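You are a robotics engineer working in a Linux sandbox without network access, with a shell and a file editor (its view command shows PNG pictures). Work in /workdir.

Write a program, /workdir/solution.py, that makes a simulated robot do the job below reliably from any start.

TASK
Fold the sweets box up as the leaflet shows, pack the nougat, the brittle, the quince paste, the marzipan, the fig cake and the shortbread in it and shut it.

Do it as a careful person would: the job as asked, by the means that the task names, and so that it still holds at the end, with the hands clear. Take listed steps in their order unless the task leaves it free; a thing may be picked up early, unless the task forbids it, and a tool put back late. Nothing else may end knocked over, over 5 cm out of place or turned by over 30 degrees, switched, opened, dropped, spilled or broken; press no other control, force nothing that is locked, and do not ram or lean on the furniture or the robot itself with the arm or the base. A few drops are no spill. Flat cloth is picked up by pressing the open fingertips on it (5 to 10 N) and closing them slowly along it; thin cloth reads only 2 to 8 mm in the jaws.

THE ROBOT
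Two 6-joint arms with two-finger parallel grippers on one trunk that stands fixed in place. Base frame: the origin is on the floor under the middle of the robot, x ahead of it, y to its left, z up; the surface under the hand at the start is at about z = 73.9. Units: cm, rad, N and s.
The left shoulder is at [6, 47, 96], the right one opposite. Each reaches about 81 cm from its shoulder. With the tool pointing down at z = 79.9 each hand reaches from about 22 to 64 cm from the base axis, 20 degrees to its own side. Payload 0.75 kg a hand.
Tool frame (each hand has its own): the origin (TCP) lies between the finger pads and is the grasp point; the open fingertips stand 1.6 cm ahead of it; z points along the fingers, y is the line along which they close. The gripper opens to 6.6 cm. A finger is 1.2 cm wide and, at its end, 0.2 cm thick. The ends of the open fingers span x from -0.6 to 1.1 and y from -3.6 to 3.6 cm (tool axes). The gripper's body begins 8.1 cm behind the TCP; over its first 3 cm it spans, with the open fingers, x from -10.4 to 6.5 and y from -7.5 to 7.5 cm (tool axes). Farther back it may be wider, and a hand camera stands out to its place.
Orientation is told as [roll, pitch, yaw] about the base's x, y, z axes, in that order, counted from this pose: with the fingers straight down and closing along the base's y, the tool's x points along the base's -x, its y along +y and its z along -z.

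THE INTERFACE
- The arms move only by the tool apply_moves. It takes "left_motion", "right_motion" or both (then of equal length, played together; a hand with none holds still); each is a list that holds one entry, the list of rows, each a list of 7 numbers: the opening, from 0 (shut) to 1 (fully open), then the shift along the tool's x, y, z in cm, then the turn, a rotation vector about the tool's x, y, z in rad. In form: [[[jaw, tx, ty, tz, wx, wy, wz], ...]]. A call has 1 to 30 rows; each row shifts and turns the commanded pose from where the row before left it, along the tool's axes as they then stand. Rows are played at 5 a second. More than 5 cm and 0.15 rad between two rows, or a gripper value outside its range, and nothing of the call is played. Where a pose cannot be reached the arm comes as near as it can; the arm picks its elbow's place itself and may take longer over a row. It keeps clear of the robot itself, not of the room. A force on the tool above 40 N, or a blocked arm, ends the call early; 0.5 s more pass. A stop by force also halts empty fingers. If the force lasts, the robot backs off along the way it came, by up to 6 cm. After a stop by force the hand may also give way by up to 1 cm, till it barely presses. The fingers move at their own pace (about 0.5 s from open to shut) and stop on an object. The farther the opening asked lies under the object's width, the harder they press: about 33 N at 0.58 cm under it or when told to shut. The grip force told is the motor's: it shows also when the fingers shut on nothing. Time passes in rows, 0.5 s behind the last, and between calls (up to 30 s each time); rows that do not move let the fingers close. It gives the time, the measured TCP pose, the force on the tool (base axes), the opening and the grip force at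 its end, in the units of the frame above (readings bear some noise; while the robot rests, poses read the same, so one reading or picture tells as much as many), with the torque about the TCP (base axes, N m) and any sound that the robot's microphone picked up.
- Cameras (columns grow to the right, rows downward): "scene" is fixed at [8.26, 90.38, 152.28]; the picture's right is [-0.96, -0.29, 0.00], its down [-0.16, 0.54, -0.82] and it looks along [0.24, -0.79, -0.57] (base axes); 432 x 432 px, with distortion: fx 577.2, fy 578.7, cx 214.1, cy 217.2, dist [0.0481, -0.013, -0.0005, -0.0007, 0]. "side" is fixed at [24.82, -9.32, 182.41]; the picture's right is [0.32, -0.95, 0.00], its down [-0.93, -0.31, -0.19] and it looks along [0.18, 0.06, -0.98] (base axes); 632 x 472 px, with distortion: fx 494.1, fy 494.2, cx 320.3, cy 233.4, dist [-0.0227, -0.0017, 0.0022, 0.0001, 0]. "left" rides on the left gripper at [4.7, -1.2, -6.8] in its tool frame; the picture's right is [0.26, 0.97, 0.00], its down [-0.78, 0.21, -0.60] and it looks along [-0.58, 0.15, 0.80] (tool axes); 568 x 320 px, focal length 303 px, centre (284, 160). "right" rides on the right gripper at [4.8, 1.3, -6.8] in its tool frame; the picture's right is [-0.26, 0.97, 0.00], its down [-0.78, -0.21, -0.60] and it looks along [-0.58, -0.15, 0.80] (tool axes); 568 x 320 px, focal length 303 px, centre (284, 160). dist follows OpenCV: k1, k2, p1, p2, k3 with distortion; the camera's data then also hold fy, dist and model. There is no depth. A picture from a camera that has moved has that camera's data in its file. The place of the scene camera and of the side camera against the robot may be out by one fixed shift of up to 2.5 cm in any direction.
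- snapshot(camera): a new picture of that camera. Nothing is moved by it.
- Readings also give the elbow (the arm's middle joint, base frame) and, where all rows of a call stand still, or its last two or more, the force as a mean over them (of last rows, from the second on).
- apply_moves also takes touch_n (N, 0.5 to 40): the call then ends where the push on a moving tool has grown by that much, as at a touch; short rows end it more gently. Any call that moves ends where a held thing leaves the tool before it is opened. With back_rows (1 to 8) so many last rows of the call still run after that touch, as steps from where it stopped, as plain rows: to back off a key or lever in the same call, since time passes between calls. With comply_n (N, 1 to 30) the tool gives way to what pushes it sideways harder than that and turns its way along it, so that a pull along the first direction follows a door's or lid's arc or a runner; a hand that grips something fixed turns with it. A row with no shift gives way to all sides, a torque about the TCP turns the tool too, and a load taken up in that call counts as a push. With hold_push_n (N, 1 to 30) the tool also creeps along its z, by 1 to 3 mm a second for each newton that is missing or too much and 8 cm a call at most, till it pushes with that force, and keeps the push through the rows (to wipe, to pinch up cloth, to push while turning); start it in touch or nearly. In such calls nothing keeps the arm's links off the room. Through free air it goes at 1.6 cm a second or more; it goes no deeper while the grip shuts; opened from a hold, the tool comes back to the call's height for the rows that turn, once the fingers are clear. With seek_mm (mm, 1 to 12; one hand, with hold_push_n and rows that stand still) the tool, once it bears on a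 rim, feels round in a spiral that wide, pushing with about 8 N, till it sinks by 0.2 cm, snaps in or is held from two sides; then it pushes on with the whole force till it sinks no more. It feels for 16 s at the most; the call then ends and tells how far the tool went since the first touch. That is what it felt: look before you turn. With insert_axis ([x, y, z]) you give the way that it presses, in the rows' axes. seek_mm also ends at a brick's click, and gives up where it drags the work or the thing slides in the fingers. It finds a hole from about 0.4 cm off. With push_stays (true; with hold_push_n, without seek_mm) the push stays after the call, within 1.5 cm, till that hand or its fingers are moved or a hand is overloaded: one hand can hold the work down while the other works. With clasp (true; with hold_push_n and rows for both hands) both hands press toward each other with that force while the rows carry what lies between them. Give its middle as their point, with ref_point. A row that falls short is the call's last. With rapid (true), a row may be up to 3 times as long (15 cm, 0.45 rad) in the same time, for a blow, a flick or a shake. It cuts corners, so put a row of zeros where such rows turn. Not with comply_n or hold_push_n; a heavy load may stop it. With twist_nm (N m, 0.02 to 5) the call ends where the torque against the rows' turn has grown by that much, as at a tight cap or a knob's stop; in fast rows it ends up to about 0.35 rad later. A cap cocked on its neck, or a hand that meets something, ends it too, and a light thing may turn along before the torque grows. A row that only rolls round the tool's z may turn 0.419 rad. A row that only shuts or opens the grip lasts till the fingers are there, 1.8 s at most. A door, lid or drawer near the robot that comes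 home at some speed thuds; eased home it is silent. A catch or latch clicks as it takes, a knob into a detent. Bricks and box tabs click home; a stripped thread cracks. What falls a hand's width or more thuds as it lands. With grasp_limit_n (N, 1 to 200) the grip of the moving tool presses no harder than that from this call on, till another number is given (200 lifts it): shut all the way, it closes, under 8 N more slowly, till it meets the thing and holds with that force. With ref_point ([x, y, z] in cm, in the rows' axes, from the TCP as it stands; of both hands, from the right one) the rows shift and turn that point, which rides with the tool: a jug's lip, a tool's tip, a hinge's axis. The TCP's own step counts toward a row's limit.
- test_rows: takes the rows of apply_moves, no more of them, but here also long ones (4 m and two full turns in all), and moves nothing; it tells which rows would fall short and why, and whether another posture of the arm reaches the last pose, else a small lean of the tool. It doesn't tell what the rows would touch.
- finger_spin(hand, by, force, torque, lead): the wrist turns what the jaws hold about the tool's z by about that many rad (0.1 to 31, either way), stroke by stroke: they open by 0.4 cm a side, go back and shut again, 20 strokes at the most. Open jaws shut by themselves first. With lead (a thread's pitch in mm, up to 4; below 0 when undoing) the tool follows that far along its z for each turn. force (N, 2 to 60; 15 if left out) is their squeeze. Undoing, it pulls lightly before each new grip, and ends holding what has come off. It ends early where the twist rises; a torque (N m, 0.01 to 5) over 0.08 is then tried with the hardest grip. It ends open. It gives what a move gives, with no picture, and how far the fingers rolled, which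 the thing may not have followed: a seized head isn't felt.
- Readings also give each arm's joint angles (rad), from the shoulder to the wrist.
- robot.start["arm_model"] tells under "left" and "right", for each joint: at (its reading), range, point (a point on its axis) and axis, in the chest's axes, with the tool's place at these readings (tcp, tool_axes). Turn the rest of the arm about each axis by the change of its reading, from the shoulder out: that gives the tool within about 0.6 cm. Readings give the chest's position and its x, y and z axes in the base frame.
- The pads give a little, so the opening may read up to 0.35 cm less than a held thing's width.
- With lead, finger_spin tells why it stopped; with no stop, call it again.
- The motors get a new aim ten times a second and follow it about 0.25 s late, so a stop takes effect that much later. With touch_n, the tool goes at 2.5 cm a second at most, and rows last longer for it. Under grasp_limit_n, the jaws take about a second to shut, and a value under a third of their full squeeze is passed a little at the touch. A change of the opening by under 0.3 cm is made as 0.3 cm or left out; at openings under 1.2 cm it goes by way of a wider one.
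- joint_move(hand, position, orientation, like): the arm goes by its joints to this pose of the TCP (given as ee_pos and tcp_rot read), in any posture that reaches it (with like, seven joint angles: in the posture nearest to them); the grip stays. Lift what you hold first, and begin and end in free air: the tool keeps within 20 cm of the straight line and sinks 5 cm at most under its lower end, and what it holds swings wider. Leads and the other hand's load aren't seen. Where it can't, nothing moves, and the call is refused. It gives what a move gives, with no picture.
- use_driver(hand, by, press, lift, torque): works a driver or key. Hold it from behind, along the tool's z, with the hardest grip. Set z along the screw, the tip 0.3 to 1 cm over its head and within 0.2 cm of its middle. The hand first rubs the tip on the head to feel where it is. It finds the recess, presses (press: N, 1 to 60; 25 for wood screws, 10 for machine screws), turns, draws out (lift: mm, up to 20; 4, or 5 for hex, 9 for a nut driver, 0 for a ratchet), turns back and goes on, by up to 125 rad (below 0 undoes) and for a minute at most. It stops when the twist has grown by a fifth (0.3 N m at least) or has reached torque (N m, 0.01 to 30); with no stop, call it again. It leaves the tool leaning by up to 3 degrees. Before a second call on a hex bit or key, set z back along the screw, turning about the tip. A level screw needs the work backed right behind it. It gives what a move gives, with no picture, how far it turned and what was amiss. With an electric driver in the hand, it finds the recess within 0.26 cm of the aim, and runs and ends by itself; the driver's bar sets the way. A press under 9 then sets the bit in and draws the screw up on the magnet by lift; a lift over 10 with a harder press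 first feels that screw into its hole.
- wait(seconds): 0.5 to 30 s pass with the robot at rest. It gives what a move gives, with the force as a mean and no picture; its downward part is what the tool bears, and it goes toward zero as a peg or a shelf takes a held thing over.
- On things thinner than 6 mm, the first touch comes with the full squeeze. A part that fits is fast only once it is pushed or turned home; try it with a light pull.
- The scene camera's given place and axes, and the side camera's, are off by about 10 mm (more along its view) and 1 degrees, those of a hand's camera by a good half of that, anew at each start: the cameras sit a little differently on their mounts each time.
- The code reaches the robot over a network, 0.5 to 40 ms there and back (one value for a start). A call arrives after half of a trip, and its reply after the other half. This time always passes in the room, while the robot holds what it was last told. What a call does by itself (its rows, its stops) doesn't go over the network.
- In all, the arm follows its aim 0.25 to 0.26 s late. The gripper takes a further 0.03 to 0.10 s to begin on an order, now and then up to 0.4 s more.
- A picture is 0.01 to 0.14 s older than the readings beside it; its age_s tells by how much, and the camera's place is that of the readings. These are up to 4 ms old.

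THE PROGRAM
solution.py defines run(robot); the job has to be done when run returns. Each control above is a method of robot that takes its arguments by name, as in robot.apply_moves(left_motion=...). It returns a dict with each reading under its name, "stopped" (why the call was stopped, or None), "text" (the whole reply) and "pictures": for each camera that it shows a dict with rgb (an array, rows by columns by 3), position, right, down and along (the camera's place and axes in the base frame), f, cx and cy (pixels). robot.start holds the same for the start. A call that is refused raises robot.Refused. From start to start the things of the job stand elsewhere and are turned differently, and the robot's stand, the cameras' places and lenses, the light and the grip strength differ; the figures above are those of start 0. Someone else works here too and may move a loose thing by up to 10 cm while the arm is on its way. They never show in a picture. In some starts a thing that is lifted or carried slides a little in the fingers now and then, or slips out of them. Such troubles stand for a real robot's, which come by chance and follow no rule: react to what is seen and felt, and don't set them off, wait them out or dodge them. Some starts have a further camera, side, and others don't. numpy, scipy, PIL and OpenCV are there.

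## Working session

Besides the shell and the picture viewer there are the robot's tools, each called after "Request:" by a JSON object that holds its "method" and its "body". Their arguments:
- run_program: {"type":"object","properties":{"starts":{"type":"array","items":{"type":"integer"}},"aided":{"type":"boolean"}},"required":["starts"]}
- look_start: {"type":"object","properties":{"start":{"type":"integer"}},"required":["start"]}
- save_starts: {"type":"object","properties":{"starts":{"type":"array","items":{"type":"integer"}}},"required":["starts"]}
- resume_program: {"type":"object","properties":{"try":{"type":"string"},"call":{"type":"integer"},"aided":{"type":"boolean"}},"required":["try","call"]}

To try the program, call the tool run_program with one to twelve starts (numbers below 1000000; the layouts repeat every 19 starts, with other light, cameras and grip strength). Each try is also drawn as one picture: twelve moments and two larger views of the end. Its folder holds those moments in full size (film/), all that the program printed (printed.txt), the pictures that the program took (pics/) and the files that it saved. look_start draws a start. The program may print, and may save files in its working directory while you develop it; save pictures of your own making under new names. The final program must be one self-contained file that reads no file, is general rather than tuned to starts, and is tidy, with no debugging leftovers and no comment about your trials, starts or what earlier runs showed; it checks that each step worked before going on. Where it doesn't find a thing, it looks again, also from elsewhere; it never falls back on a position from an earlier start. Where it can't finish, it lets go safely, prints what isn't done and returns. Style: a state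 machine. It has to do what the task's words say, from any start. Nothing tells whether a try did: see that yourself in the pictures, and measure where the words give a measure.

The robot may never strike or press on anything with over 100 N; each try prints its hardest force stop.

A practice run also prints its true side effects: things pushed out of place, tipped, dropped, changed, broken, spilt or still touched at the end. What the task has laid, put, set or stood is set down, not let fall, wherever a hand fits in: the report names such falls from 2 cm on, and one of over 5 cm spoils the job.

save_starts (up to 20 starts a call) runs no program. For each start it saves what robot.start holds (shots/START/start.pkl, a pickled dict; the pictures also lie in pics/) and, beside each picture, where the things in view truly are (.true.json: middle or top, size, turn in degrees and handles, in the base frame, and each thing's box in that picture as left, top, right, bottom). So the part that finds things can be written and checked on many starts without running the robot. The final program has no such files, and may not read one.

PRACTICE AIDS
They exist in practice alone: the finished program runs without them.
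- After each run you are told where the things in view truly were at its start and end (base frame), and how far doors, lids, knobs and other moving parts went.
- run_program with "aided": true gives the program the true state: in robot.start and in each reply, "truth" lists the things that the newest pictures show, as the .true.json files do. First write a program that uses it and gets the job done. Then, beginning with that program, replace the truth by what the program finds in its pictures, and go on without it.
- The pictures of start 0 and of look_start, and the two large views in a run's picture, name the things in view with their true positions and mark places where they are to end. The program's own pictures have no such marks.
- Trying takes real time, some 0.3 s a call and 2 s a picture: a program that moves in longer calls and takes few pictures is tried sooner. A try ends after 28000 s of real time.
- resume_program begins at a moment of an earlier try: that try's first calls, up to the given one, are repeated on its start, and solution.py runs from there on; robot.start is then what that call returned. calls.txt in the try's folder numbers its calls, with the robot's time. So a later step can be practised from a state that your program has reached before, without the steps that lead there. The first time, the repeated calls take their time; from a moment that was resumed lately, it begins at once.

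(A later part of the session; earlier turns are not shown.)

```bash
cd /workdir; awk "/=== \('tip',\)/,0" runs/099_start9/dbg.txt | grep -v "hover.trim" | grep -v "hover.rise" | grep -v picture.rise | cut -c1-210 | sed 's/_run_code.//'
```

```text
=== ('tip',) call 231 sim 357 real 868 at 17:27:41 pics 37
233 361s jump.swing r[ 8.5 10.2 10.9] F[-6 -5  0] j3.0 
234 361s pinch.hover r[ 8.4 10.2  8. ]e[ 0.1 -0.1 -0.1] F[ 0 -1  1] j3.0 
237 365s tip.pinch r[ 7.3 10.5  3.4]e[0.1 0.2 0.1] F[1 0 7] j0.2 
238 372s tip r[ 7.4 -6.9 20.6]e[  0.2 -17.2  17.3] F[ 6  0 -2] j0.21 
239 374s tip r[ 7.2 10.6  3.5]e[-0.1  0.3  0.2] F[-6 -4  0] j0.2 
240 376s tip.release r[ 8.8 10.4  9.8]e[ 0.   0.1 -0.3] F[ 2  2 -3] j2.5 
242 381s jump.swing r[ -3.9 -30.5  26.5] F[ 4 -1  1] j6.6 
   fit 243 q0.97 n207 d1.2 x=37.6 y=-24.4 y=0.2 bw=25.2 l=-2.3 | TRUE [37.9, -24.6] 0.0 t0 l=-1 nfe=82
=== ('curl',) call 243 sim 381 real 919 at 17:28:32 pics 38
245 384s jump.swing r[-11.   -0.7  12.4] F[0 1 3] j4.0 
246 385s pinch.hover r[-10.9  -0.6   7.4]e[0.3 0.4 0.3] F[0 1 1] j4.0 
249 389s take_side.pinch r[-10.4  -0.9   2.1]e[ 0.1  0.1 -0. ] F[-1 -2  4] j0.2 
250 390s curl.take_side r[-10.   -1.5   2.5]e[-0.1  0.1 -0. ] F[0 1 0] j0.2 
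251 391s take_side.trim r[-9.8 -1.6  2.5]e[ 0.1 -0.  -0. ] F[ 2  2 -3] j0.2 
253 393s jump.swing l[-3.  21.   9.3] F[-4  3  2] j6.6 
254 394s hover.hover l[-2.9 20.8  6. ]e[ 0.1 -0.4  0.5] F[-2  4  2] j6.6 
257 397s curl r[-10.1  -1.    8.3]e[ 0.1 -0.   0.2] F[ 0  0 -2] j0.2 
258 398s curl l[-2.9 15.8  4. ]e[ 0.1  0.1 -0.2] F[-3  4  2] j6.6 
259 400s curl r[-10.   -1.    3.2]e[ 0.2 -0.   0.1] F[0 0 2] j0.2 
260 402s curl.release r[-10.4  -1.1  10.4]e[ 0.1 -0.1  0.2] F[ 0  0 -2] j4.0 
262 405s jump.swing r[-1.9 -2.5 18. ] F[-4 -2  0] j0.0 
263 407s hold_floor.hover r[-1.9 -2.6  4.8]e[ 0.1 -0.1  0.2] F[2 1 2] j0.0 
266 410s curl.hold_floor r[-1.9 -2.5  0.6]e[0.1 0.  0.1] F[-2  2 14] j0.0 
267 411s curl.hold_floor r[-1.9 -2.5  0.6]e[0.1 0.  0. ] F[-2  2 18] j0.0 
268 416s curl l[-6.1 42.7 18.7]e[-0.1 -0.   0.2] F[ 3 -2 -1] j6.6 
269 417s curl r[-1.8 -2.4  0.7]e[0.2 0.1 0.1] F[-1 -1  4] j0.0 
271 421s jump.swing r[-11.5  12.1  25.8] F[-3 -4 -2] j6.6 
   fit 272 q0.78 n177 d3.7 x=37.8 y=-25.2 y=-0.5 fw=37.0 iw=-7.4 | TRUE [38.2, -25.2] 0.0 t0 fw=35 wt=1 iw=1 ns=78 nfe=83 nbe=92 fs=77 ffe=82
=== ('crease',) call 272 sim 421 real 1021 at 17:30:14 pics 39
274 424s jump.swing r[-0.3 18.   7.7] F[ -5 -10   0] j4.5 
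275 424s pinch.hover r[-0.3 18.   7.7]e[-0.3  0.1 -0.4] F[-4 -9  2] j4.5 
278 428s crease.pinch r[-0.1 15.6  3.9]e[-0.1 -0.2 -0.2] F[6 8 0] j0.22 
279 435s crease r[-0.7 13.1  1.6]e[-0.7 -0.7 -1.1] F[-3 -2  4] j0.2 
280 438s crease r[-0.7 13.1  1.6]e[-0.7 -0.7 -1.1] F[-3 -1  4] j0.2 
281 442s crease r[-4.  26.2  4.6]e[ 0.1 -0.1  0.1] F[-4 -5  1] j0.2 
282 443s crease.trim r[-4.2 26.3  4.3]e[-0.1 -0.  -0.2] F[ 4  6 -2] j0.2 
283 445s crease.release r[-4.2 24.8 12. ]e[-0.2 -0.1 -0.4] F[ 0  2 -3] j3.0 
285 447s jump.swing r[-11.4  12.1  25.6] F[3 8 0] j6.6 
   fit 286 q0.84 n223 d1.6 x=34.4 y=-13.7 y=0.0 fw=28.1 iw=71.0 | TRUE [34.4, -13.9] 0.0 t0 fw=28 iw=69 ns=78 nfe=82 nbe=92 fs=77 ffe=82
=== ('bring', 'front') call 286 sim 447 real 1084 at 17:31:17 pics 40
=== ('roll_in',) call 286 sim 447 real 1084 at 17:31:17 pics 40
288 450s jump.swing r[-2.1 -2.5 18.2] F[4 3 0] j0.0 
289 452s hold_floor.hover r[-2.  -2.7  4.6]e[-0.  -0.2  0.1] F[1 1 2] j0.0 
292 455s roll_in.hold_floor r[-1.7 -2.5  0.6]e[0.3 0.  0.1] F[-1  0 12] j0.0 
293 456s roll_in.hold_floor r[-1.7 -2.5  0.6]e[0.3 0.  0.1] F[ 0  1 20] j0.0 
294 457s jump.swing l[-3.2 14.1 11.9] F[-3  3  2] j6.6 
295 458s roll_in.hover l[-3.1 14.1  3.9]e[-0.1  0.2  0. ] F[-2  2  2] j6.6 
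298 465s roll_in l[-3.   8.7  5.2]e[-0.  -0.2  0.2] F[-4  6 10] j3.64 
299 466s roll_in l[-3.   8.8  5.2]e[-0.   0.   0.1] F[-3  2 12] j3.72 
300 468s roll_in l[-3.   8.8  5. ]e[ 0.   0.1 -0.1] F[-4  1 14] j3.71 
301 469s roll_in l[-3.   9.1  4.3]e[-0.   0.3 -0.5] F[-3  2 15] j3.67 
302 470s roll_in l[-3.   9.   4.1]e[0.  0.1 0. ] F[-5  5 19] j3.41 
303 471s roll_in l[-3.   9.   3.7]e[ 0.  -0.  -0.1] F[ 1 -6 21] j3.2 
304 472s roll_in l[-3.   9.1  3.3]e[ 0.  -0.1 -0.1] F[ 2 -9 18] j3.04 
305 473s roll_in l[-3.   9.1  2.7]e[-0.  -0.2 -0.2] F[  2 -11  17] j2.76 
306 474s roll_in l[-3.1  9.3  1.7]e[-0.1 -0.  -0.7] F[  3 -13  14] j2.79 
307 476s roll_in l[-3.4  9.8  0.3]e[-0.4  0.5 -1.1] F[-1 -2 17] j2.67 
308 480s roll_in l[-3.5  9.9  1.9]e[-0.5  0.1 -1.1] F[ 0 -3 -7] j0.82 
309 482s roll_in r[ 3.  -2.4  8.6]e[0.  0.1 0.1] F[ 0  0 -4] j0.0 
310 485s roll_in r[ 6.3 11.   7.3]e[ 0.3 -0.2  0.1] F[-3 -3  2] j0.0 
311 486s roll_in.trim r[ 6.2 11.2  7.1]e[ 0.2 -0.1 -0. ] F[-2 -2  1] j0.0 
312 487s roll_in.trim r[ 6.  11.2  6.9]e[ 0.  -0.1 -0.2] F[ 2  0 -2] j0.0 
313 489s roll_in.press r[ 6.4 11.2  5.6]e[ 0.4 -0.1  0.3] F[ 3  2 21] j0.0 
314 490s roll_in r[ 6.3 11.   5.6]e[ 0.3 -0.3  0.2] F[ 5  4 31] j0.0 
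315 491s roll_in l[-3.   9.8  2.4]e[ 0.   0.1 -0.6] F[ 1 -4 -6] j1.4 
316 493s roll_in l[-3.   9.9  2.4]e[ 0.   0.2 -0.6] F[-3  5 -6] j0.97 
317 495s roll_in r[ 5.9  3.5 19.4]e[-0.1  0.2  0.1] F[ 4  4 -1] j0.0 
318 497s roll_in.release l[-3.  10.   9.4]e[ 0.   0.2 -0.6] F[ 0  0 -2] j4.04 
319 499s roll_in l[-2.7 25.9 13.9]e[ 0.3  0.2 -0.1] F[ 4 -5 -1] j4.03 
321 502s jump.swing r[-11.4  12.1  26. ] F[-1 -7 -1] j6.57 
   fit 322 q0.63 n158 d1.3 x=34.8 y=-12.7 y=-0.8 fw=51.9 | TRUE [34.9, -13.1] 0.0 t0 fw=51 wt=38 iw=71 ns=79 nfe=83 nbe=92 fs=79 ffe=82
   fit 322 q0.64 n158 d1.3 x=34.8 y=-12.7 y=-0.8 fw=51.7 | TRUE [34.9, -13.1] 0.0 t0 fw=51 wt=38 iw=71 ns=79 nfe=83 nbe=92 fs=79 ffe=82
323 504s jump.swing r[-15.4   4.1  26.1] F[1 5 0] j6.57 
   fit 324 q0.68 n152 d1.6 x=34.9 y=-12.9 y=-0.4 fw=42.5 | TRUE [34.9, -13.1] 0.0 t0 fw=51 wt=38 iw=71 ns=79 nfe=83 nbe=92 fs=79 ffe=82
!!! roll_in: the front has sprung open
325 505s let_go.release r[-16.    3.2  26.1]e[-0.   0.1  0.2] F[3 5 1] j6.57 
326 506s let_go.swing r[-16.    3.2  26.1] F[1 3 2] j6.57 
327 508s let_go.release l[-3.4 25.2 17.9]e[ 0.3  0.2 -0.1] F[ 1  0 -3] j5.53 
328 508s let_go.rise l[-3.5 25.2 19.8]e[ 0.2  0.2 -0.2] F[ 0 -1 -2] j5.53 
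329 509s let_go.swing l[-3.5 25.2 19.9] F[ 0  3 -2] j5.53 
=== ('roll_in',) call 329 sim 509 real 1241 at 17:33:55 pics 42
330 510s jump.swing r[-11.5  12.1  26. ] F[-3 -6 -2] j6.57 
   fit 331 q0.73 n203 d2.1 x=34.9 y=-12.7 y=-0.6 fw=51.6 iw=85.7 | TRUE [34.9, -13.1] 0.0 t0 fw=51 wt=38 iw=71 ns=79 nfe=83 nbe=92 fs=79 ffe=82
333 514s jump.swing r[-2.  -2.2 18.3] F[ 4  3 -1] j0.0 
334 515s hold_floor.hover r[-1.9 -2.4  4.9]e[0.1 0.1 0.4] F[1 0 2] j0.0 
337 518s roll_in.hold_floor r[-2.1 -2.6  0.6]e[-0.1 -0.1  0.1] F[-4 -5 22] j0.0 
338 519s roll_in.hold_floor r[-2.1 -2.6  0.6]e[-0.1 -0.1  0.1] F[-4 -4 20] j0.0 
340 521s jump.swing l[-3.  13.9 12. ] F[1 0 2] j6.6 
341 522s roll_in.hover l[-3.1 14.   3.8]e[-0.1  0.1 -0. ] F[-2  3  2] j6.6 
343 529s roll_in l[-3.1  8.9  5. ]e[-0.1  0.  -0.1] F[-3  4  6] j3.83 
344 530s roll_in l[-3.   9.   4.5]e[-0.   0.2 -0.4] F[-1 -2  8] j3.68 
345 532s roll_in l[-3.   9.6  3.1]e[-0.   0.7 -1.3] F[-2  1  4] j3.71 
346 533s roll_in l[-3.1  9.2  2.4]e[-0.1 -0.1 -0.5] F[-1 -2 11] j2.78 
347 534s roll_in l[-3.2  9.6  1.1]e[-0.2  0.3 -1.1] F[-3  0  6] j2.76 
348 535s roll_in l[-3.3  9.8  0.3]e[-0.3  0.5 -0.8] F[-3  2 18] j2.61 
349 540s roll_in l[-3.3  9.7  2.5]e[-0.3 -0.  -0.5] F[ 1 -4 -1] j0.81 
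350 542s roll_in r[ 3.  -2.6  8.3]e[-0.  -0.1 -0.3] F[ 0  0 -4] j0.0 
351 545s roll_in r[ 6.2 11.3  6.9]e[ 0.2 -0.  -0.2] F[-3 -4  4] j0.0 
352 546s roll_in.trim r[ 6.1 11.2  6.8]e[ 0.1 -0.1 -0.4] F[ 5  2 -4] j0.0 
353 547s roll_in.trim r[ 5.8 11.2  6.8]e[-0.2 -0.1 -0.3] F[ 5  2 -5] j0.0 
354 548s roll_in.press r[ 5.8 11.   5.5]e[-0.2 -0.3  0.1] F[ 2  2 18] j0.0 
355 550s roll_in r[ 5.8 10.9  5.4]e[-0.2 -0.4  0. ] F[ 4  4 27] j0.0 
356 551s roll_in r[ 5.7 10.8  5.3]e[-0.3 -0.5 -0. ] F[ 6  7 33] j0.0 
357 552s roll_in l[-3.   9.7  2.7]e[ 0.  -0.  -0.3] F[-3  4 -6] j1.39 
358 554s roll_in l[-3.   9.7  2.7]e[ 0.  -0.1 -0.3] F[ 0 -3 -1] j0.94 
359 556s roll_in r[ 5.5  3.4 19.3]e[-0.5  0.2 -0.1] F[ 4  4 -2] j0.0 
360 558s roll_in.release l[-2.8  9.9  9.1]e[ 0.2  0.1 -0.9] F[ 0 -1 -4] j3.95 
361 560s roll_in l[-2.9 25.6 14. ]e[ 0.3 -0.1  0. ] F[ 4 -5  0] j3.95 
363 563s jump.swing r[-11.6  11.9  26. ] F[-2 -7 -2] j6.58 
   fit 364 q0.88 n266 d1.3 x=35.8 y=-12.8 y=-0.7 fw=91.7 | TRUE [35.7, -13.0] 0.0 t0 fw=90 wt=74 iw=105 ns=88 nfe=90 nbe=92 fs=88 ffe=90
=== ('click',) call 364 sim 563 real 1370 at 17:36:03 pics 44
366 566s jump.swing l[-0.8  8.6  9. ] F[1 0 3] j0.0 
367 567s hover.hover l[-0.8  8.7  7.3]e[ 0.1  0.1 -0.1] F[-3  4  2] j0.0 
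369 570s click.press l[-1.   8.6  5.2]e[-0.  -0.  -0.2] F[ 0  1 16] j0.0 
370 571s click l[-1.   8.6  5.1]e[-0.  -0.  -0.3] F[ 0  0 25] j0.0  heard: click, click
371 572s click l[-1.   8.7  5.1]e[-0.   0.  -0.3] F[ 4 -5 29] j0.0 
372 573s click l[-1.   8.8  5. ]e[-0.   0.2 -0.4] F[ 3 -4 32] j0.0 
373 574s click l[-1.   8.8  5. ]e[-0.1  0.2 -0.4] F[ 4 -6 35] j0.0 
374 576s click l[-1.  12.5 10.2]e[-0.1 -0.1 -0.2] F[ 3 -4 -4] j0.0 
375 577s click l[-1.1 24.3 14.7]e[-0.  -0.3  0.3] F[ 3 -4 -2] j0.0 
=== ('bring', 'lid') call 375 sim 577 real 1398 at 17:36:31 pics 44
376 580s jump.swing r[ -8.2 -19.9  26.2] F[3 3 0] j6.58 
   fit 377 q0.89 n221 d0.2 x=35.3 y=-12.8 y=-0.5 | TRUE [35.6, -12.9] 0.0 t0 fw=89 wt=91 iw=88 l=-2 nfe=90 ffe=90
379 584s jump.swing r[ 9.7 -1.  12. ] F[-5 -4  1] j3.98 
380 585s pinch.hover r[ 9.6 -0.9  7.3]e[-0.4  0.1  0.2] F[0 1 3] j3.98 
383 589s take_side.pinch r[10. -1.  2.]e[-0.1  0.  -0.2] F[0 1 6] j0.21 
384 591s bring.take_side r[ 7.7 -0.3  2. ]e[-0.1 -0.2 -0.5] F[ 5  5 -3] j0.2 
385 592s take_side.trim r[ 7.8 -0.2  2.5]e[-0.1 -0.1 -0.1] F[ 0  0 -4] j0.2 
386 594s bring.release r[10.3 -1.   9.7]e[-0.2 -0.   0.1] F[ 1  1 -3] j4.0 
388 598s jump.swing r[ -7.9 -19.8  26.6] F[4 3 1] j6.6 
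   fit 389 q0.90 n232 d0.2 x=32.8 y=-14.7 y=14.2 | TRUE [33.0, -14.7] 14.0 t0 fw=89 wt=91 iw=88 l=-2 nfe=90 ffe=90
=== ('raise_lid', 'flat') call 389 sim 598 real 1427 at 17:37:01 pics 46
390 601s jump.swing l[ 0.1  1.8 11.8] F[-4  8  1] j0.0 
391 602s hover.hover l[0.  1.9 2.9]e[-0.   0.1  0. ] F[ 0 -1  2] j0.0 
392 604s hold_down.press l[0.  1.9 0.3]e[ 0. -0. -0.] F[ 0  0 13] j0.0 
393 605s jump.swing r[ -4.  -30.3  26.3] F[-3 -1 -2] j6.6 
   fit 394 q0.78 n164 d0.2 x=32.7 y=-15.0 y=14.0 | TRUE [33.1, -14.8] 14.0 t0 fw=89 wt=91 iw=88 ns=89 nfe=90 nbe=92 fs=89 ffe=90
396 608s jump.swing r[ -0.1 -38.6  21.8] F[-4  3  0] j5.01 
397 609s pinch.hover r[  0.  -38.7  12.8]e[ 0.  -0.1  0.4] F[0 0 1] j5.01 
399 613s raise_lid.pinch r[  0.1 -34.5  10.6]e[ 0.1 -0.   0. ] F[ 3 -1  0] j0.2 
400 618s raise_lid r[ 0.  -9.8 24. ]e[-0.   0.1  0.2] F[-4 -3  2] j0.2 
401 621s raise_lid r[  0.1 -31.7  15.4]e[0.1 0.1 0.1] F[-6  3  0] j0.2 
402 622s raise_lid.release r[  0.  -36.6  18.9]e[0.  0.  0.1] F[-4  1  0] j3.5 
404 625s jump.swing r[ -4.6 -32.4  29.7] F[4 0 1] j6.6 
   fit 405 q0.89 n219 d0.8 x=32.8 y=-14.7 y=14.6 bw=20.5 l=20.8 | TRUE [33.1, -14.8] 14.0 t0 fw=89 wt=91 iw=88 ns=89 nfe=90 nbe=92 fs=89 ffe=90
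=== ('lift_wing', 'near wing') call 405 sim 625 real 1500 at 17:38:13 pics 48
407 628s jump.swing r[-11.4 -29.7  25.2] F[1 0 0] j5.01 
408 629s pinch.hover r[-11.4 -29.9  15.1]e[ 0.1 -0.1  0. ] F[ 0 -1  1] j5.01 
410 633s lift_wing.pinch r[-11.  -25.5  11.4]e[ 0.1  0.1 -0. ] F[ 0 -1  2] j0.2 
411 639s lift_wing r[ -9.  -24.8  12.2]e[-0.2  0.1 -0.1] F[-5  1 -6] j0.33 
412 642s lift_wing r[-10.1 -24.9  12.6]e[ 0.2 -0.1  0.2] F[ 2 -3 -3] j0.23 
413 644s lift_wing.release r[-10.2 -28.8  16.9]e[0.1 0.2 0.2] F[ 1  0 -2] j3.03 
415 647s jump.swing r[ -4.6 -32.4  29.7] F[ 0  0 -1] j6.6 
   fit 416 q0.87 n206 d1.4 x=32.8 y=-14.7 y=14.7 bw=24.9 l=-8.3 nw=60.2 | TRUE [33.2, -14.7] 15.0 t0 fw=89 wt=91 iw=88 ns=89 nfe=90 nbe=92 fs=89 ffe=90
=== ('lift_wing', 'far wing') call 416 sim 647 real 1576 at 17:39:29 pics 49
=== ('raise_lid', 'flat') call 416 sim 647 real 1576 at 17:39:29 pics 49
418 650s jump.swing r[ -1.5 -39.3  19.1] F[-4  2  1] j5.01 
419 652s pinch.hover r[ -1.4 -39.4   9.7]e[ 0.2 -0.1  0.1] F[-3  2  3] j5.01 
421 655s raise_lid.pinch r[ -0.1 -35.2   8.4]e[-0.1  0.1 -0. ] F[ 1 -1  0] j0.2 
422 660s raise_lid r[  0.  -10.2  23.8]e[ 0.1 -0.3  0.1] F[ 1 -1  3] j0.2 
423 663s raise_lid r[ -0.2 -31.6  15.2]e[-0.2  0.1  0. ] F[-5  2  0] j0.2 
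424 665s raise_lid.release r[ -2.2 -36.2  18.5]e[-0.1  0.1 -0.2] F[ 0  0 -2] j3.5 
426 668s jump.swing r[ -4.8 -32.4  29.6] F[ 2  0 -1] j6.6 
   fit 427 q0.86 n224 d1.1 x=32.8 y=-14.6 y=14.7 bw=19.0 l=20.2 | TRUE [33.1, -14.7] 14.0 t0 fw=89 wt=91 iw=88 ns=89 nfe=90 nbe=92 fs=89 ffe=90
=== ('lift_wing', 'near wing') call 427 sim 668 real 1634 at 17:40:27 pics 50
=== ('lift_wing', 'far wing') call 427 sim 668 real 1634 at 17:40:27 pics 50
429 673s jump.swing r[ 11.3 -30.2  24.1] F[-6  2 -1] j5.01 
430 674s pinch.hover r[ 11.3 -30.3  14.2]e[-0.2 -0.  -0.1] F[1 0 1] j5.01 
433 678s lift_wing.pinch r[ 11.1 -25.9  10.9]e[-0.   0.1  0. ] F[0 0 0] j0.2 
434 684s lift_wing r[  9.  -25.6  11.4]e[ 0.2 -0.2 -0.4] F[ 9  1 -9] j0.42 
435 687s lift_wing r[ 10.3 -25.5  12.1]e[ 0.1 -0.2  0.2] F[ 0 -1  1] j0.22 
436 689s lift_wing.release r[ 10.2 -29.5  15.9]e[-0.2  0.1 -0.1] F[ 1 -1 -3] j3.02 
438 693s jump.swing r[ -4.6 -32.4  29.8] F[3 0 0] j6.6 
   fit 439 q0.84 n203 d2.3 x=32.7 y=-14.8 y=14.4 bw=23.3 l=-4.4 fw=61.5 | TRUE [33.0, -14.8] 14.0 t0 fw=89 wt=91 iw=88 ns=89 nfe=90 nbe=92 fs=89 ffe=90
=== ('press', 'flap') call 439 sim 693 real 1710 at 17:41:43 pics 51
441 696s jump.swing r[ -0.  -39.3  20.1] F[-4  3  1] j5.01 
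442 698s pinch.hover r[  0.2 -39.6  10.8]e[ 0.2 -0.2  0.3] F[-4  2  2] j5.01 
444 701s press.pinch r[ -0.  -35.5   9.3]e[-0.   0.1  0.1] F[ 5 -3  0] j0.2 
445 705s press r[ -0.3 -32.1   2. ]e[-0.3  0.  -0. ] F[ 2 -2 10] j0.2 
446 707s press r[ -0.3 -31.4   0.8]e[-0.4  0.2 -0.2] F[ 2 -6 22] j0.74 
447 712s press 
448 714s press r[ -0.3 -34.2   3. ]e[-0.3 -0.1  0.1] F[-4 -1  3] j0.2 
449 716s press.release r[ -0.3 -34.    9.1]e[-0.3 -0.   0.2] F[ 0  0 -3] j2.5 
451 719s jump.swing r[ -3.8 -28.3  22.6] F[4 1 0] j6.58 
   fit 452 q0.91 n182 d12.0 x=32.6 y=-14.7 y=13.8 bw=3.3 l=-4.7 f=84.0 | TRUE [32.9, -14.8] 13.0 t0 fw=89 wt=91 iw=88 ns=89 nfe=90 nbe=92 fs=89 ffe=90
453 720s jump.swing r[ -8.1 -31.3  22.6] F[4 0 0] j6.58 
   fit 454 q0.90 n176 d1.7 x=32.8 y=-14.6 y=13.7 bw=3.1 l=-4.2 f=88.0 | TRUE [32.9, -14.8] 13.0 t0 fw=89 wt=91 iw=88 ns=89 nfe=90 nbe=92 fs=89 ffe=90
=== ('press', 'far wing') call 454 sim 720 real 1787 at 17:43:01 pics 53
456 724s jump.swing r[ 12.7 -24.5  11.6] F[-9 -1  0] j3.98 
457 725s pinch.hover r[ 12.7 -24.5   6.2]e[-0.2  0.1  0. ] F[1 0 2] j3.98 
459 728s press.pinch r[ 10.9 -24.7   2.2]e[-0.1 -0.2 -0.5] F[5 1 0] j0.21 
460 732s press r[  7.5 -24.9   1.8]e[-0.  -0.3 -0.2] F[6 1 2] j0.2 
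461 733s press r[  6.8 -24.8   0.8]e[-0.2 -0.3 -0.2] F[ 3  0 13] j0.73 
462 739s press 
463 741s press r[  9.3 -24.8   2.9]e[-0.2 -0.3 -0. ] F[-5 -2  2] j0.2 
464 743s press.release r[  9.3 -24.5   9. ]e[-0.1  0.   0. ] F[ 0  1 -3] j2.5 
466 747s jump.swing r[ -3.7 -28.5  22.7] F[4 0 0] j6.57 
   fit 467 q0.90 n183 d1.7 x=32.6 y=-15.0 y=12.9 bw=6.2 l=-6.8 fw=92.2 | TRUE [32.9, -14.8] 13.0 t0 fw=89 wt=91 iw=88 ns=89 nfe=90 nbe=92 fs=89 ffe=90
=== ('press', 'near wing') call 467 sim 747 real 1864 at 17:44:17 pics 54
- joint_move REFUSED it found no way there; nothing moved
469 749s jump.swing r[ -7.1 -26.8  22.8] F[3 1 1] j3.96 
- joint_move REFUSED it found no way there; nothing moved
!!! press near wing: joint_move was refused: it found no way there; nothing moved
470 751s let_go.release r[ -7.  -26.7  22.8]e[-0.1  0.   0.3] F[3 1 1] j5.46 
471 752s let_go.rise r[ -7.2 -26.8  24.2]e[-0.2 -0.1  0.2] F[ 1  0 -4] j5.46 
472 752s let_go.swing r[ -7.2 -26.8  24.3] F[ 0 -1  0] j5.46 
473 755s let_go.unhold l[ 3.  13.6 10.1]e[ 0.1 -0.1 -0.3] F[ 3 -6 -2] j0.0 
474 756s let_go.rise l[ 3.1 13.8 19.6]e[ 0.1  0.1 -0.4] F[ 0 -1 -3] j0.0 
475 757s let_go.swing l[ 2.9 13.8 19.6] F[ 0  1 -1] j0.0 
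=== ('press', 'near wing') call 475 sim 757 real 1886 at 17:44:39 pics 54
477 759s jump.swing r[ -3.5 -28.5  22.6] F[-3  0 -2] j6.57 
   fit 478 q0.95 n223 d1.8 x=32.7 y=-15.1 y=12.8 bw=7.3 l=-8.1 nw=65.5 | TRUE [32.9, -14.9] 13.0 t0 fw=89 wt=91 iw=88 l=-4 f=93 nfe=90 nw=62 ffe=90
479 761s jump.swing l[ 0.1  1.9 11.7] F[-4  8  0] j0.0 
480 762s hover.hover l[0.1 1.9 2.5]e[ 0.1  0.1 -0.4] F[-1  2  2] j0.0 
483 765s hold_down.press l[0.1 2.  0.4]e[ 0.   0.2 -0. ] F[ 0 -3  9] j0.0 
484 766s jump.swing r[ -3.4 -28.4  22.7] F[3 2 0] j6.57 
   fit 485 q0.94 n187 d0.2 x=32.6 y=-15.0 y=12.9 | TRUE [32.9, -14.8] 13.0 t0 fw=89 wt=91 iw=88 ns=89 nfe=90 nbe=92 fs=89 ffe=90
487 769s jump.swing r[-12.4 -26.1  12.1] F[4 0 0] j3.96 
488 770s pinch.hover r[-12.4 -26.2  10.9]e[ 0.1 -0.   4. ] F[0 0 2] j3.96  right hand out of reach, approached as far as the arm can: row 1 (row 1: the arm would meet the robot's body; short by 1.4 cm and 0.017
!!! press near wing: apply_moves ended early: out of reach
489 771s let_go.release r[-13.9 -26.3  14.6]e[ 0.3 -0.1  0.2] F[ 0  0 -2] j5.46 
490 772s let_go.rise r[-14.5 -26.2  24.2]e[-0.3 -0.1  0.2] F[ 1 -1 -3] j5.46 
491 773s let_go.swing r[-14.4 -26.2  24.1] F[-2  0 -1] j5.46 
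492 776s let_go.unhold l[ 2.8 13.4 10.7]e[ 0.1 -0.   0.4] F[ 2 -5 -2] j0.0 
493 777s let_go.rise l[ 2.8 13.7 20.3]e[-0.   0.2  0.3] F[ 0 -2 -3] j0.0 
494 778s let_go.swing l[ 2.8 13.6 20.4] F[ 1 -4  1] j0.0 
=== ('press', 'near wing') call 494 sim 778 real 1927 at 17:45:20 pics 56
496 780s jump.swing r[ -3.6 -28.5  22.6] F[-3  0 -3] j6.57 
   fit 497 q0.93 n219 d1.8 x=32.7 y=-15.0 y=12.9 bw=6.9 l=-8.1 nw=64.1 | TRUE [32.9, -14.9] 13.0 t0 fw=89 wt=91 iw=88 l=-4 f=93 nfe=90 nw=62 ffe=90
498 782s jump.swing l[ 0.   1.9 12.5] F[-4  7  0] j0.0 
499 783s hover.hover l[-0.1  1.9  3.3]e[-0.2 -0.   0.4] F[-1 -1  2] j0.0 
502 786s hold_down.press l[0.  1.8 0.3]e[ 0. -0. -0.] F[ 1  0 13] j0.0 
503 787s jump.swing r[ -3.5 -28.5  22.7] F[-2 -1 -1] j6.57 
   fit 504 q0.88 n179 d0.2 x=32.6 y=-15.0 y=13.0 | TRUE [32.9, -14.9] 13.0 t0 fw=89 wt=91 iw=88 ns=89 nfe=90 nbe=92 fs=89 ffe=90
506 790s jump.swing r[-12.6 -26.1  11.9] F[4 0 0] j3.96 
507 791s pinch.hover r[-12.5 -26.2  11.3]e[ 0.1 -0.   4.6] F[ 1 -1  1] j3.96  right hand out of reach, approached as far as the arm can: row 1 (row 1: the arm would meet the robot's body; short by 2.2 cm and 0.
!!! press near wing: apply_moves ended early: out of reach
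508 792s let_go.release r[-14.3 -26.2  15.1]e[0.  0.1 0.3] F[ 2  0 -3] j5.46 
509 794s let_go.rise r[-14.4 -26.3  24.2]e[-0.  -0.1  0.2] F[ 1  0 -2] j5.46 
510 794s let_go.swing r[-14.5 -26.3  24.2] F[-1  0 -1] j5.46 
511 797s let_go.unhold l[ 3.  13.5 10.2]e[ 0.2  0.  -0.2] F[ 3 -5 -1] j0.0 
512 798s let_go.rise l[ 3.1 13.6 20. ]e[0.3 0.2 0. ] F[ 2 -1 -2] j0.0 
513 799s let_go.swing l[ 3.1 13.5 20.1] F[ 2 -1  0] j0.0 
=== ('press', 'near wing') call 513 sim 799 real 1965 at 17:45:58 pics 58
=== end call 513 sim 799 real 1965 at 17:45:58
```

```bash
cd /workdir; awk "/=== \('curl',\)/,0" runs/099_start12/dbg.txt | grep -v "hover.trim" | grep -v REFUSED | grep -v "hover.rise" | grep -v picture.rise | cut -c1-230 | sed 's/_run_code.//' | head -90; grep -n "out of reach" runs/099_start9/dbg.txt | cut -c1-420; echo; awk "/=== \('bring', 'near side'\)/,/=== \('raise_ear/" runs/099_start5/dbg.txt | grep -v "hover\." | cut -c1-200;  awk "/=== \('turn_ear', 'far', 'front'\)/,0" runs/099_start5/dbg.txt | grep -v "hover.trim"| cut -c1-420 | head -24
```

```text
=== ('curl',) call 235 sim 368 real 919 at 17:28:33 pics 39
237 373s jump.swing r[-10.9  -1.   12.1] F[2 1 2] j3.99 
238 374s pinch.hover r[-10.9  -0.9   7.3]e[0.2 0.1 0.2] F[0 1 2] j3.99 
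240 377s take_side.pinch r[-10.4  -0.9   2. ]e[-0.   0.1 -0.1] F[0 0 5] j0.17 
241 378s curl.take_side r[-9.9 -0.6  2.6]e[-0.1  0.2  0. ] F[-3 -2  0] j0.17 
242 379s take_side.trim r[-9.7 -0.7  2.6]e[0.  0.1 0. ] F[ 2  3 -4] j0.17 
244 381s jump.swing l[-2.9 21.   9.3] F[-3  4  1] j6.58 
245 382s hover.hover l[-2.9 21.   5.9]e[ 0.1 -0.2  0.4] F[-2  3  2] j6.58 
247 384s curl r[-10.1  -0.9   8.2]e[0.1 0.1 0.1] F[ 1  0 -3] j0.17 
248 386s curl l[-3.1 15.7  4.1]e[-0.1 -0.  -0.1] F[-3  4  2] j6.58 
249 387s curl r[-10.1  -1.    3.3]e[ 0.1 -0.   0.1] F[0 2 2] j0.17 
250 389s curl.release r[-10.4  -1.2  10.1]e[ 0.1 -0.2 -0. ] F[ 0 -1 -3] j3.99 
252 391s jump.swing r[-2.1 -2.6 17.8] F[-3 -1  1] j0.0 
253 393s hold_floor.hover r[-2.  -2.6  4.5]e[-0.  -0.1 -0. ] F[2 0 1] j0.0 
256 396s curl.hold_floor r[-1.9 -2.6  0.5]e[ 0.1 -0.1 -0. ] F[ 1  3 12] j0.0 
257 396s curl.hold_floor r[-1.9 -2.6  0.5]e[ 0.1 -0.1 -0. ] F[ 1  5 18] j0.0 
258 402s curl l[-5.8 42.4 19. ]e[ 0.2 -0.3  0.4] F[ 4 -3 -1] j6.58 
259 403s curl r[-1.8 -2.6  0.6]e[ 0.2 -0.1  0. ] F[0 0 3] j0.0 
261 406s jump.swing r[-11.5  11.6  25.3] F[-2 -5 -2] j6.58 
   fit 262 q0.81 n160 d4.5 x=37.6 y=-25.3 y=-0.4 fw=33.0 iw=2.9 | TRUE [37.4, -25.3] 1.0 t0 fw=33 wt=1 iw=1 ns=79 nfe=83 nbe=92 fs=77 ffe=81
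=== ('crease',) call 262 sim 406 real 1015 at 17:30:09 pics 40
264 409s jump.swing r[ 0.1 17.7  7.8] F[-5 -9  0] j4.48 
265 410s pinch.hover r[ 0.1 17.7  7.9]e[ 0.1 -0.3 -0.1] F[-5 -8  0] j4.48 
268 414s crease.pinch r[-0.  16.   4.2]e[-0.   0.1  0.2] F[5 9 0] j0.21 
269 420s crease r[-0.8 13.2  1.8]e[-0.8 -0.6 -0.9] F[-3 -2  6] j0.17 
270 423s crease r[-0.8 13.2  1.8]e[-0.8 -0.6 -0.9] F[-2 -2  4] j0.17 
271 428s crease r[-3.7 26.3  5. ]e[ 0.1 -0.1  0.4] F[-4 -5  2] j0.17 
272 428s crease.trim r[-3.8 26.3  4.7]e[ 0.1 -0.1  0.1] F[-3 -5  1] j0.17 
273 430s crease.release r[-3.9 24.9 12.2]e[-0.1 -0.1 -0.2] F[ 1  1 -3] j2.97 
275 433s jump.swing r[-11.8  12.2  25.3] F[2 7 1] j6.58 
   fit 276 q0.87 n189 d1.8 x=33.9 y=-13.8 y=-0.1 fw=24.9 iw=74.9 | TRUE [33.6, -13.9] 1.0 t0 fw=26 wt=1 iw=71 ns=79 nfe=82 nbe=92 fs=77 ffe=81
=== ('bring', 'front') call 276 sim 433 real 1087 at 17:31:21 pics 41
=== ('roll_in',) call 276 sim 433 real 1087 at 17:31:21 pics 41
278 436s jump.swing r[-2.1 -2.4 18.4] F[ 4  3 -1] j0.0 
279 437s hold_floor.hover r[-1.9 -2.4  4.6]e[0.1 0.1 0.1] F[1 1 2] j0.0 
282 440s roll_in.hold_floor r[-1.8 -2.4  0.6]e[0.2 0.1 0. ] F[ 0  1 12] j0.0 
283 441s roll_in.hold_floor r[-1.9 -2.5  0.6]e[0.1 0.  0. ] F[ 2  4 13] j0.0 
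284 442s jump.swing l[-3.2 13.8 12. ] F[-3  3  1] j6.58 
285 444s roll_in.hover l[-3.  13.8  4. ]e[ 0.  -0.2  0.1] F[-2  3  3] j6.58 
288 450s roll_in l[-3.2  8.6  5.3]e[-0.2 -0.2  0.3] F[-3  4 11] j3.74 
289 451s roll_in l[-3.1  8.9  5.3]e[-0.1  0.   0. ] F[-4  1 14] j3.78 
290 453s roll_in l[-3.1  8.8  5.3]e[-0.1  0.   0.1] F[-3  2 15] j3.74 
291 454s roll_in l[-3.1  9.   4.7]e[-0.1  0.2 -0.5] F[-2  1 15] j3.74 
292 455s roll_in l[-3.1  8.9  4.4]e[-0.1  0.1 -0. ] F[-4  5 19] j3.5 
293 456s roll_in l[-3.1  8.9  4. ]e[-0.1  0.  -0. ] F[-1 -3 19] j3.5 
294 457s roll_in l[-3.1  9.1  3.8]e[-0.1  0.   0. ] F[ 2 -8 18] j3.29 
295 458s roll_in l[-3.1  9.1  3.3]e[-0.1 -0.  -0.2] F[  4 -12  16] j3.08 
296 459s roll_in l[-3.1  9.2  2.7]e[-0.1 -0.1 -0.2] F[ 0 -6 16] j2.76 
297 460s roll_in l[-3.4  9.8  0.9]e[-0.4  0.5 -1.5] F[ 2 -9  5] j2.69 
298 462s roll_in l[-3.5 10.   0.4]e[-0.5  0.7 -0.7] F[-3  1 23] j2.59 
299 466s roll_in l[-3.6  9.8  1.7]e[-0.6  0.1 -1.3] F[  4 -14  -5] j0.8 
300 468s roll_in r[ 3.2 -2.6  8.7]e[ 0.2 -0.1  0.1] F[ 0  2 -3] j0.0 
301 471s roll_in r[ 6.1 11.2  7.4]e[ 0.1 -0.1  0.3] F[-3 -3  2] j0.0 
302 472s roll_in.trim r[ 6.3 11.3  7.3]e[ 0.3 -0.   0.1] F[2 0 2] j0.0 
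303 473s roll_in.trim r[ 6.1 11.2  7. ]e[ 0.1 -0.1 -0.1] F[1 1 2] j0.0 
304 474s roll_in.press r[ 6.  11.3  5.8]e[0.  0.1 0.4] F[ 4  6 21] j0.0 
305 476s roll_in r[ 5.9 11.3  5.7]e[-0.1  0.   0.4] F[ 4  6 33] j0.0 
306 476s roll_in l[-3.3 10.2  2.4]e[-0.3  0.4 -0.6] F[-2  6  0] j1.4 stopped in row 1 (right hand): the force on the tool passed its limit at 40 N (the readings are from after the stop); the commanded pose is now the mea
!!! roll_in: apply_moves ended early: stopped in row 1 (right hand): the force on the tool passed its limit at 40 N (the readings are from after the stop); the commanded pose is now the measured one
307 478s let_go.release r[ 5.8 11.5  6.2]e[-0.1  3.5 -1.9] F[0 1 1] j1.44 stopped in row 2 (left hand): the held thing left the tool; the commanded pose is now the measured one stopped in row 2 (left hand): the held thing left the
308 479s let_go.release r[5.9 8.3 8.6]e[0.  0.3 0.5] F[ 4  4 -3] j1.5 
309 481s let_go.rise r[ 6.   7.9 24.6]e[ 0.1 -0.1  0.6] F[ 1  1 -3] j1.5 
310 482s let_go.swing r[ 5.9  7.9 24.5] F[ 0 -1  2] j1.5 
311 483s let_go.release l[-3.1 10.1  6.8]e[ 0.1 -0.   0.3] F[ 1  0 -3] j2.83 
312 485s let_go.rise l[-4.  11.2 16.2]e[-0.7  1.1 -3.8] F[-3  6 -1] j2.8 stopped in row 5 (left hand): the force on the tool passed its limit at 40 N (the readings are from after the stop) (hand on the other arm); the commanded po
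313 486s let_go.swing l[-4.1 11.4 15.8] F[-4  8 -2] j2.8 
=== ('roll_in',) call 313 sim 486 real 1233 at 17:33:47 pics 41
315 490s jump.swing r[-14.9  14.3  32.2] F[-2 -8 -4] j6.61 
   fit 316 q0.43 n75 d14.4 x=35.3 y=-14.4 y=-5.0 fw=65.7 iw=74.8 | TRUE [33.8, -9.5] 3.0 t30 fw=57 wt=35 iw=72 ns=80 nfe=83 nbe=92 fs=80 ffe=82
   fit 316 q0.36 n58 d29.2 x=35.0 y=-18.2 y=-4.4 fw=23.9 iw=76.2 | TRUE [33.8, -9.5] 3.0 t30 fw=57 wt=35 iw=72 ns=80 nfe=83 nbe=92 fs=80 ffe=82
317 492s jump.swing r[-16.    3.8  25.5] F[1 5 0] j6.61 
   fit 318 q0.39 n76 d15.0 x=35.9 y=-13.7 y=-6.6 fw=24.9 iw=74.9 | TRUE [33.8, -9.5] 3.0 t30 fw=57 wt=35 iw=72 ns=80 nfe=83 nbe=92 fs=80 ffe=82
   fit 318 q0.28 n36 d60.0 x=42.4 y=-4.8 y=-28.6 fw=24.9 iw=74.9 | TRUE [33.8, -9.5] 3.0 t30 fw=57 wt=35 iw=72 ns=80 nfe=83 nbe=92 fs=80 ffe=82
319 494s jump.swing r[-19.  -11.6  25.8] F[1 2 2] j6.61 
   fit 320 q0.45 n84 d3.9 x=34.3 y=-12.7 y=3.0 fw=13.7 iw=58.5 | TRUE [33.7, -8.1] 3.0 t0 fw=51 wt=35 iw=72 ns=80 nfe=83 nbe=92 fs=79 ffe=81
   fit 320 q0.86 n190 d5.5 x=34.3 y=-7.7 y=3.7 fw=48.6 iw=106.0 | TRUE [33.7, -8.1] 3.0 t0 fw=51 wt=35 iw=72 ns=80 nfe=83 nbe=92 fs=79 ffe=81
322 498s jump.swing r[11.4 -1.1 11.8] F[-7 -7  0] j3.99 
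323 499s pinch.hover r[11.2 -1.   6.8]e[-0.2 -0.  -0.2] F[0 0 2] j3.99 
326 503s take_side.pinch r[10.7 -1.2  1.8]e[ 0.2 -0.2 -0.3] F[0 1 5] j0.17 
327 506s bring.take_side r[ 9.4 -7.2  2.2]e[-0.1 -0.  -0.4] F[ 5  4 -2] j0.17 
328 506s take_side.trim r[ 9.5 -7.2  2.5]e[-0.  0. -0.] F[ 0  1 -4] j0.17 
329 508s bring.release r[10.6 -1.1  9.7]e[ 0.1 -0.1  0.1] F[ 1  0 -2] j3.99 
331 513s jump.swing r[ -7.9 -20.5  25.9] F[2 4 2] j6.58 
   fit 332 q0.92 n196 d0.2 x=33.9 y=-13.4 y=0.2 | TRUE [33.6, -13.6] 0.0 t0 fw=50 wt=34 iw=72 l=-1 ns=80 nfe=83 ffe=81
334 517s jump.swing r[-1.9 -2.7 18.3] F[-2 -3  0] j0.0 
335 518s hold_floor.hover r[-1.9 -2.5  4.9]e[ 0.1 -0.   0.4] F[0 0 2] j0.0 
338 521s roll_in.hold_floor r[-1.8 -2.5  0.6]e[0.2 0.  0. ] F[ 2  1 11] j0.0 
339 522s roll_in.hold_floor r[-1.9 -2.5  0.6]e[0.1 0.  0. ] F[ 3  6 17] j0.0 
341 525s jump.swing l[-2.9 14.1 11.7] F[ 4 -4 -2] j6.58 
342 526s roll_in.hover l[-2.9 14.   3.9]e[0.1 0.1 0. ] F[-1  2  2] j6.58 
511:488 770s pinch.hover r[-12.4 -26.2  10.9]e[ 0.1 -0.   4. ] F[0 0 2] j3.96  right hand out of reach, approached as far as the arm can: row 1 (row 1: the arm would meet the robot's body; short by 1.4 cm and 0.017 rad)
512:!!! press near wing: apply_moves ended early: out of reach
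532:507 791s pinch.hover r[-12.5 -26.2  11.3]e[ 0.1 -0.   4.6] F[ 1 -1  1] j3.96  right hand out of reach, approached as far as the arm can: row 1 (row 1: the arm would meet the robot's body; short by 2.2 cm and 0.017 rad)
533:!!! press near wing: apply_moves ended early: out of reach

=== ('bring', 'near side') call 31 sim 35 real 60 at 17:14:12 pics 14
32 39s jump.swing r[ -7.7 -18.8  23. ] F[-3 -1 -1] j6.6 
   fit 33 q1.00 n152 d0.2 x=47.2 y=-24.4 y=-21.2 | TRUE [47.1, -24.2] -21.0 t0 
35 42s jump.swing l[-7.5 18.1  7.3] F[-4  5  2] j0.0 
40 48s jump.swing r[  2.5 -22.1   8.4] F[-3  0  1] j0.0 
44 56s drag.together l[-19.8  10.3   9.5]e[ 0.1 -0.   0. ] F[ 1  0 -4] j0.0 r[  7.6 -20.2   9.1]e[-0.1 -0.  -0.2] F[ 1  0 -3] j0.0 
45 57s _run_code.bring l[-5.7 27.6 11.9]e[ 0.1 -0.2  0.5] F[ 2 -5 -2] j0.0 
46 58s picture.rise r[  2.8 -21.9  14.9]e[-0.1  0.1 -0.1] F[ 0  1 -2] j6.6 
47 59s jump.swing r[ -7.6 -18.7  23.7] F[ 5 -1  0] j6.6 
   fit 48 q0.16 n25 d0.4 x=42.8 y=-24.8 y=2.2 | TRUE [46.7, -24.1] -6.0 t0 
   fit 48 q1.00 n158 d0.2 x=46.7 y=-24.3 y=-7.2 | TRUE [46.7, -24.1] -6.0 t0 
49 61s jump.swing l[-6.  12.5  9.3] F[-5  7  1] j0.0 
54 66s jump.swing r[ -1.8 -22.    9. ] F[0 0 2] j0.0 
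58 74s drag.together l[-14.    9.9   8.8]e[-0.   0.1 -0.6] F[ 0  1 -3] j0.0 r[ -1.5 -22.6   9.3]e[-0.2  0.  -0. ] F[-1  0 -3] j0.0 
59 75s _run_code.bring l[-4.5 22.3 11.4]e[ 0.2 -0.1  0. ] F[ 3 -7 -2] j0.0 
60 76s picture.rise r[ -1.8 -21.9  15. ]e[-0.1  0.1  0. ] F[ 1  0 -3] j6.6 
61 77s jump.swing r[ -7.7 -18.6  23.6] F[4 0 0] j6.6 
   fit 62 q1.00 n159 d0.2 x=44.2 y=-25.2 y=-0.2 | TRUE [44.3, -25.0] 1.0 t0 
63 78s jump.swing l[-6.  12.6  8.9] F[-4  8  2] j0.0 
67 83s jump.swing r[ -2.1 -21.9   9. ] F[1 0 2] j0.0 
70 88s drag.together l[-10.1  12.4   8.9]e[-0.   0.1 -0.5] F[ 0  0 -3] j0.0 r[ -2.  -21.4   9.2]e[-0.1  0.1 -0.1] F[ 0  0 -3] j0.0 
71 90s _run_code.bring l[-4.6 22.2 11.4]e[ 0.2 -0.2 -0. ] F[ 2 -4 -2] j0.0 
72 91s picture.rise r[ -2.1 -21.9  14.9]e[-0.2  0.1 -0.1] F[ 1  0 -2] j6.6 
73 92s jump.swing r[ -7.6 -18.7  23.6] F[5 1 0] j6.6 
   fit 74 q0.99 n160 d0.2 x=42.8 y=-24.3 y=4.6 | TRUE [42.9, -24.1] 5.0 t0 
!!! bring near side: the box does not stay where it is put
75 93s let_go.release r[ -8.2 -19.1  23.6]e[-0. -0.  0.] F[ 4 -1  0] j6.6 
76 94s let_go.swing r[ -8.2 -19.1  23.6] F[0 0 1] j6.6 
77 96s let_go.release l[-8.1 24.1 14.6]e[ 0.2 -0.2  0.2] F[ 3 -5 -4] j1.5 
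78 96s let_go.rise l[-8.2 24.3 20.1]e[ 0.1 -0.   0.1] F[-1  0 -4] j1.5 
79 97s let_go.swing l[-8.2 24.3 20.1] F[ 1 -1 -1] j1.5 
=== ('bring', 'near side') call 79 sim 97 real 176 at 17:16:08 pics 18
80 98s jump.swing r[ -7.7 -18.7  23.4] F[-3 -2 -1] j6.6 
   fit 81 q1.00 n150 d0.2 x=42.9 y=-24.3 y=4.6 | TRUE [42.9, -24.1] 5.0 t0 
83 100s jump.swing l[ 0.  12.6  8.9] F[-4  7  2] j0.0 
86 104s jump.swing r[ -2.6 -21.9   9. ] F[0 1 1] j0.0 
90 110s drag.together l[-2.  12.4  8.8]e[-0.1  0.1 -0.6] F[ 0 -1 -4] j0.0 r[ -2.8 -22.4   9.3]e[ 0.2 -0.2  0. ] F[ 1  0 -3] j0.0 
91 112s _run_code.bring l[ 1.5 22.4 11.4]e[ 0.3  0.  -0.1] F[ 3 -6 -2] j0.0 
92 113s picture.rise r[ -2.4 -22.2  15. ]e[ 0.1 -0.2  0. ] F[ 0  1 -4] j6.6 
93 114s jump.swing r[ -7.5 -18.8  23.7] F[4 0 0] j6.6 
   fit 94 q1.00 n138 d0.2 x=41.4 y=-24.7 y=6.6 | TRUE [41.3, -24.5] 7.0 t0 
=== ('raise_ear', 'near') call 94 sim 114 real 207 at 17:16:39 pics 20
=== ('turn_ear', 'far', 'front') call 235 sim 346 real 803 at 17:26:36 pics 38
236 349s hold_down.unhold l[10.6 29.9 10.3]e[ 0.1 -0.  -0.1] F[ 4 -3 -3] j0.0 
237 351s jump.swing l[-5.  18.6  8.8] F[-2  6  2] j0.0 
238 352s hover.hover l[-4.8 18.6  2.9]e[ 0.2  0.3 -0.1] F[-3  4  2] j0.0 
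241 355s hold_down.press l[-5.  18.3  0.4]e[ 0.  -0.1 -0. ] F[-2  4  7] j0.0  left hand out of reach, approached as far as the arm can: row 6 (row 6: the arm would meet the robot's body; short by 0.9 cm and 0.017 rad)
!!! turn_ear far front: apply_moves ended early: out of reach
242 356s let_go.release r[-16.8  -5.9  23.8]e[-0.1 -0.1  0.3] F[ 2  0 -1] j6.58 
243 357s let_go.swing r[-16.8  -5.9  23.8] F[-2  0 -2] j6.58 
244 359s let_go.release l[-5.2 20.5  3.5]e[-0.1 -0.4  0.1] F[ 2 -4 -5] j1.5 
245 361s let_go.rise l[-5.5 20.7 20.2]e[-0.3 -0.3  0.2] F[ 0  1 -4] j1.5 
246 361s let_go.swing l[-5.3 20.6 20.3] F[ 2 -4  0] j1.5 
=== ('turn_ear', 'far', 'front') call 246 sim 361 real 833 at 17:27:05 pics 38
247 363s jump.swing r[ -7.6 -18.6  23.7] F[-3  1 -1] j6.58 
   fit 248 q0.95 n170 d1.3 x=36.1 y=-25.5 y=16.7 ffe=-0.2 | TRUE [36.0, -25.4] 17.0 t0 nfe=82 nbe=92
249 365s hover.hover l[-5.1 18.4  3. ]e[-0.1 -0.   0.1] F[-2  4  3] j0.0 
252 368s hold_down.press l[-4.9 18.3  0.4]e[ 0.1 -0.  -0. ] F[-2  4 10] j0.0  left hand out of reach, approached as far as the arm can: row 6 (row 6: the arm would meet the robot's body; short by 0.5 cm and 0.017 rad)
!!! turn_ear far front: apply_moves ended early: out of reach
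253 370s let_go.release r[ -7.5 -18.9  23.7]e[ 0.1 -0.   0.2] F[-2  0  0] j6.58 
254 370s let_go.swing r[ -7.5 -18.9  23.7] F[2 0 0] j6.58 
255 372s let_go.release l[-5.1 20.6  3.2]e[-0.  -0.4 -0.2] F[ 2 -5 -5] j1.5 
256 374s let_go.rise l[-5.  20.8 19.6]e[-0.1 -0.1 -0.4] F[ 0  0 -2] j1.5 
257 374s let_go.swing l[-4.8 20.9 19.6] F[-1  1 -2] j1.5 
=== ('turn_ear', 'far', 'front') call 257 sim 374 real 856 at 17:27:28 pics 39
258 375s jump.swing r[ -7.5 -18.7  23.7] F[ 3 -1  0] j6.58 
```

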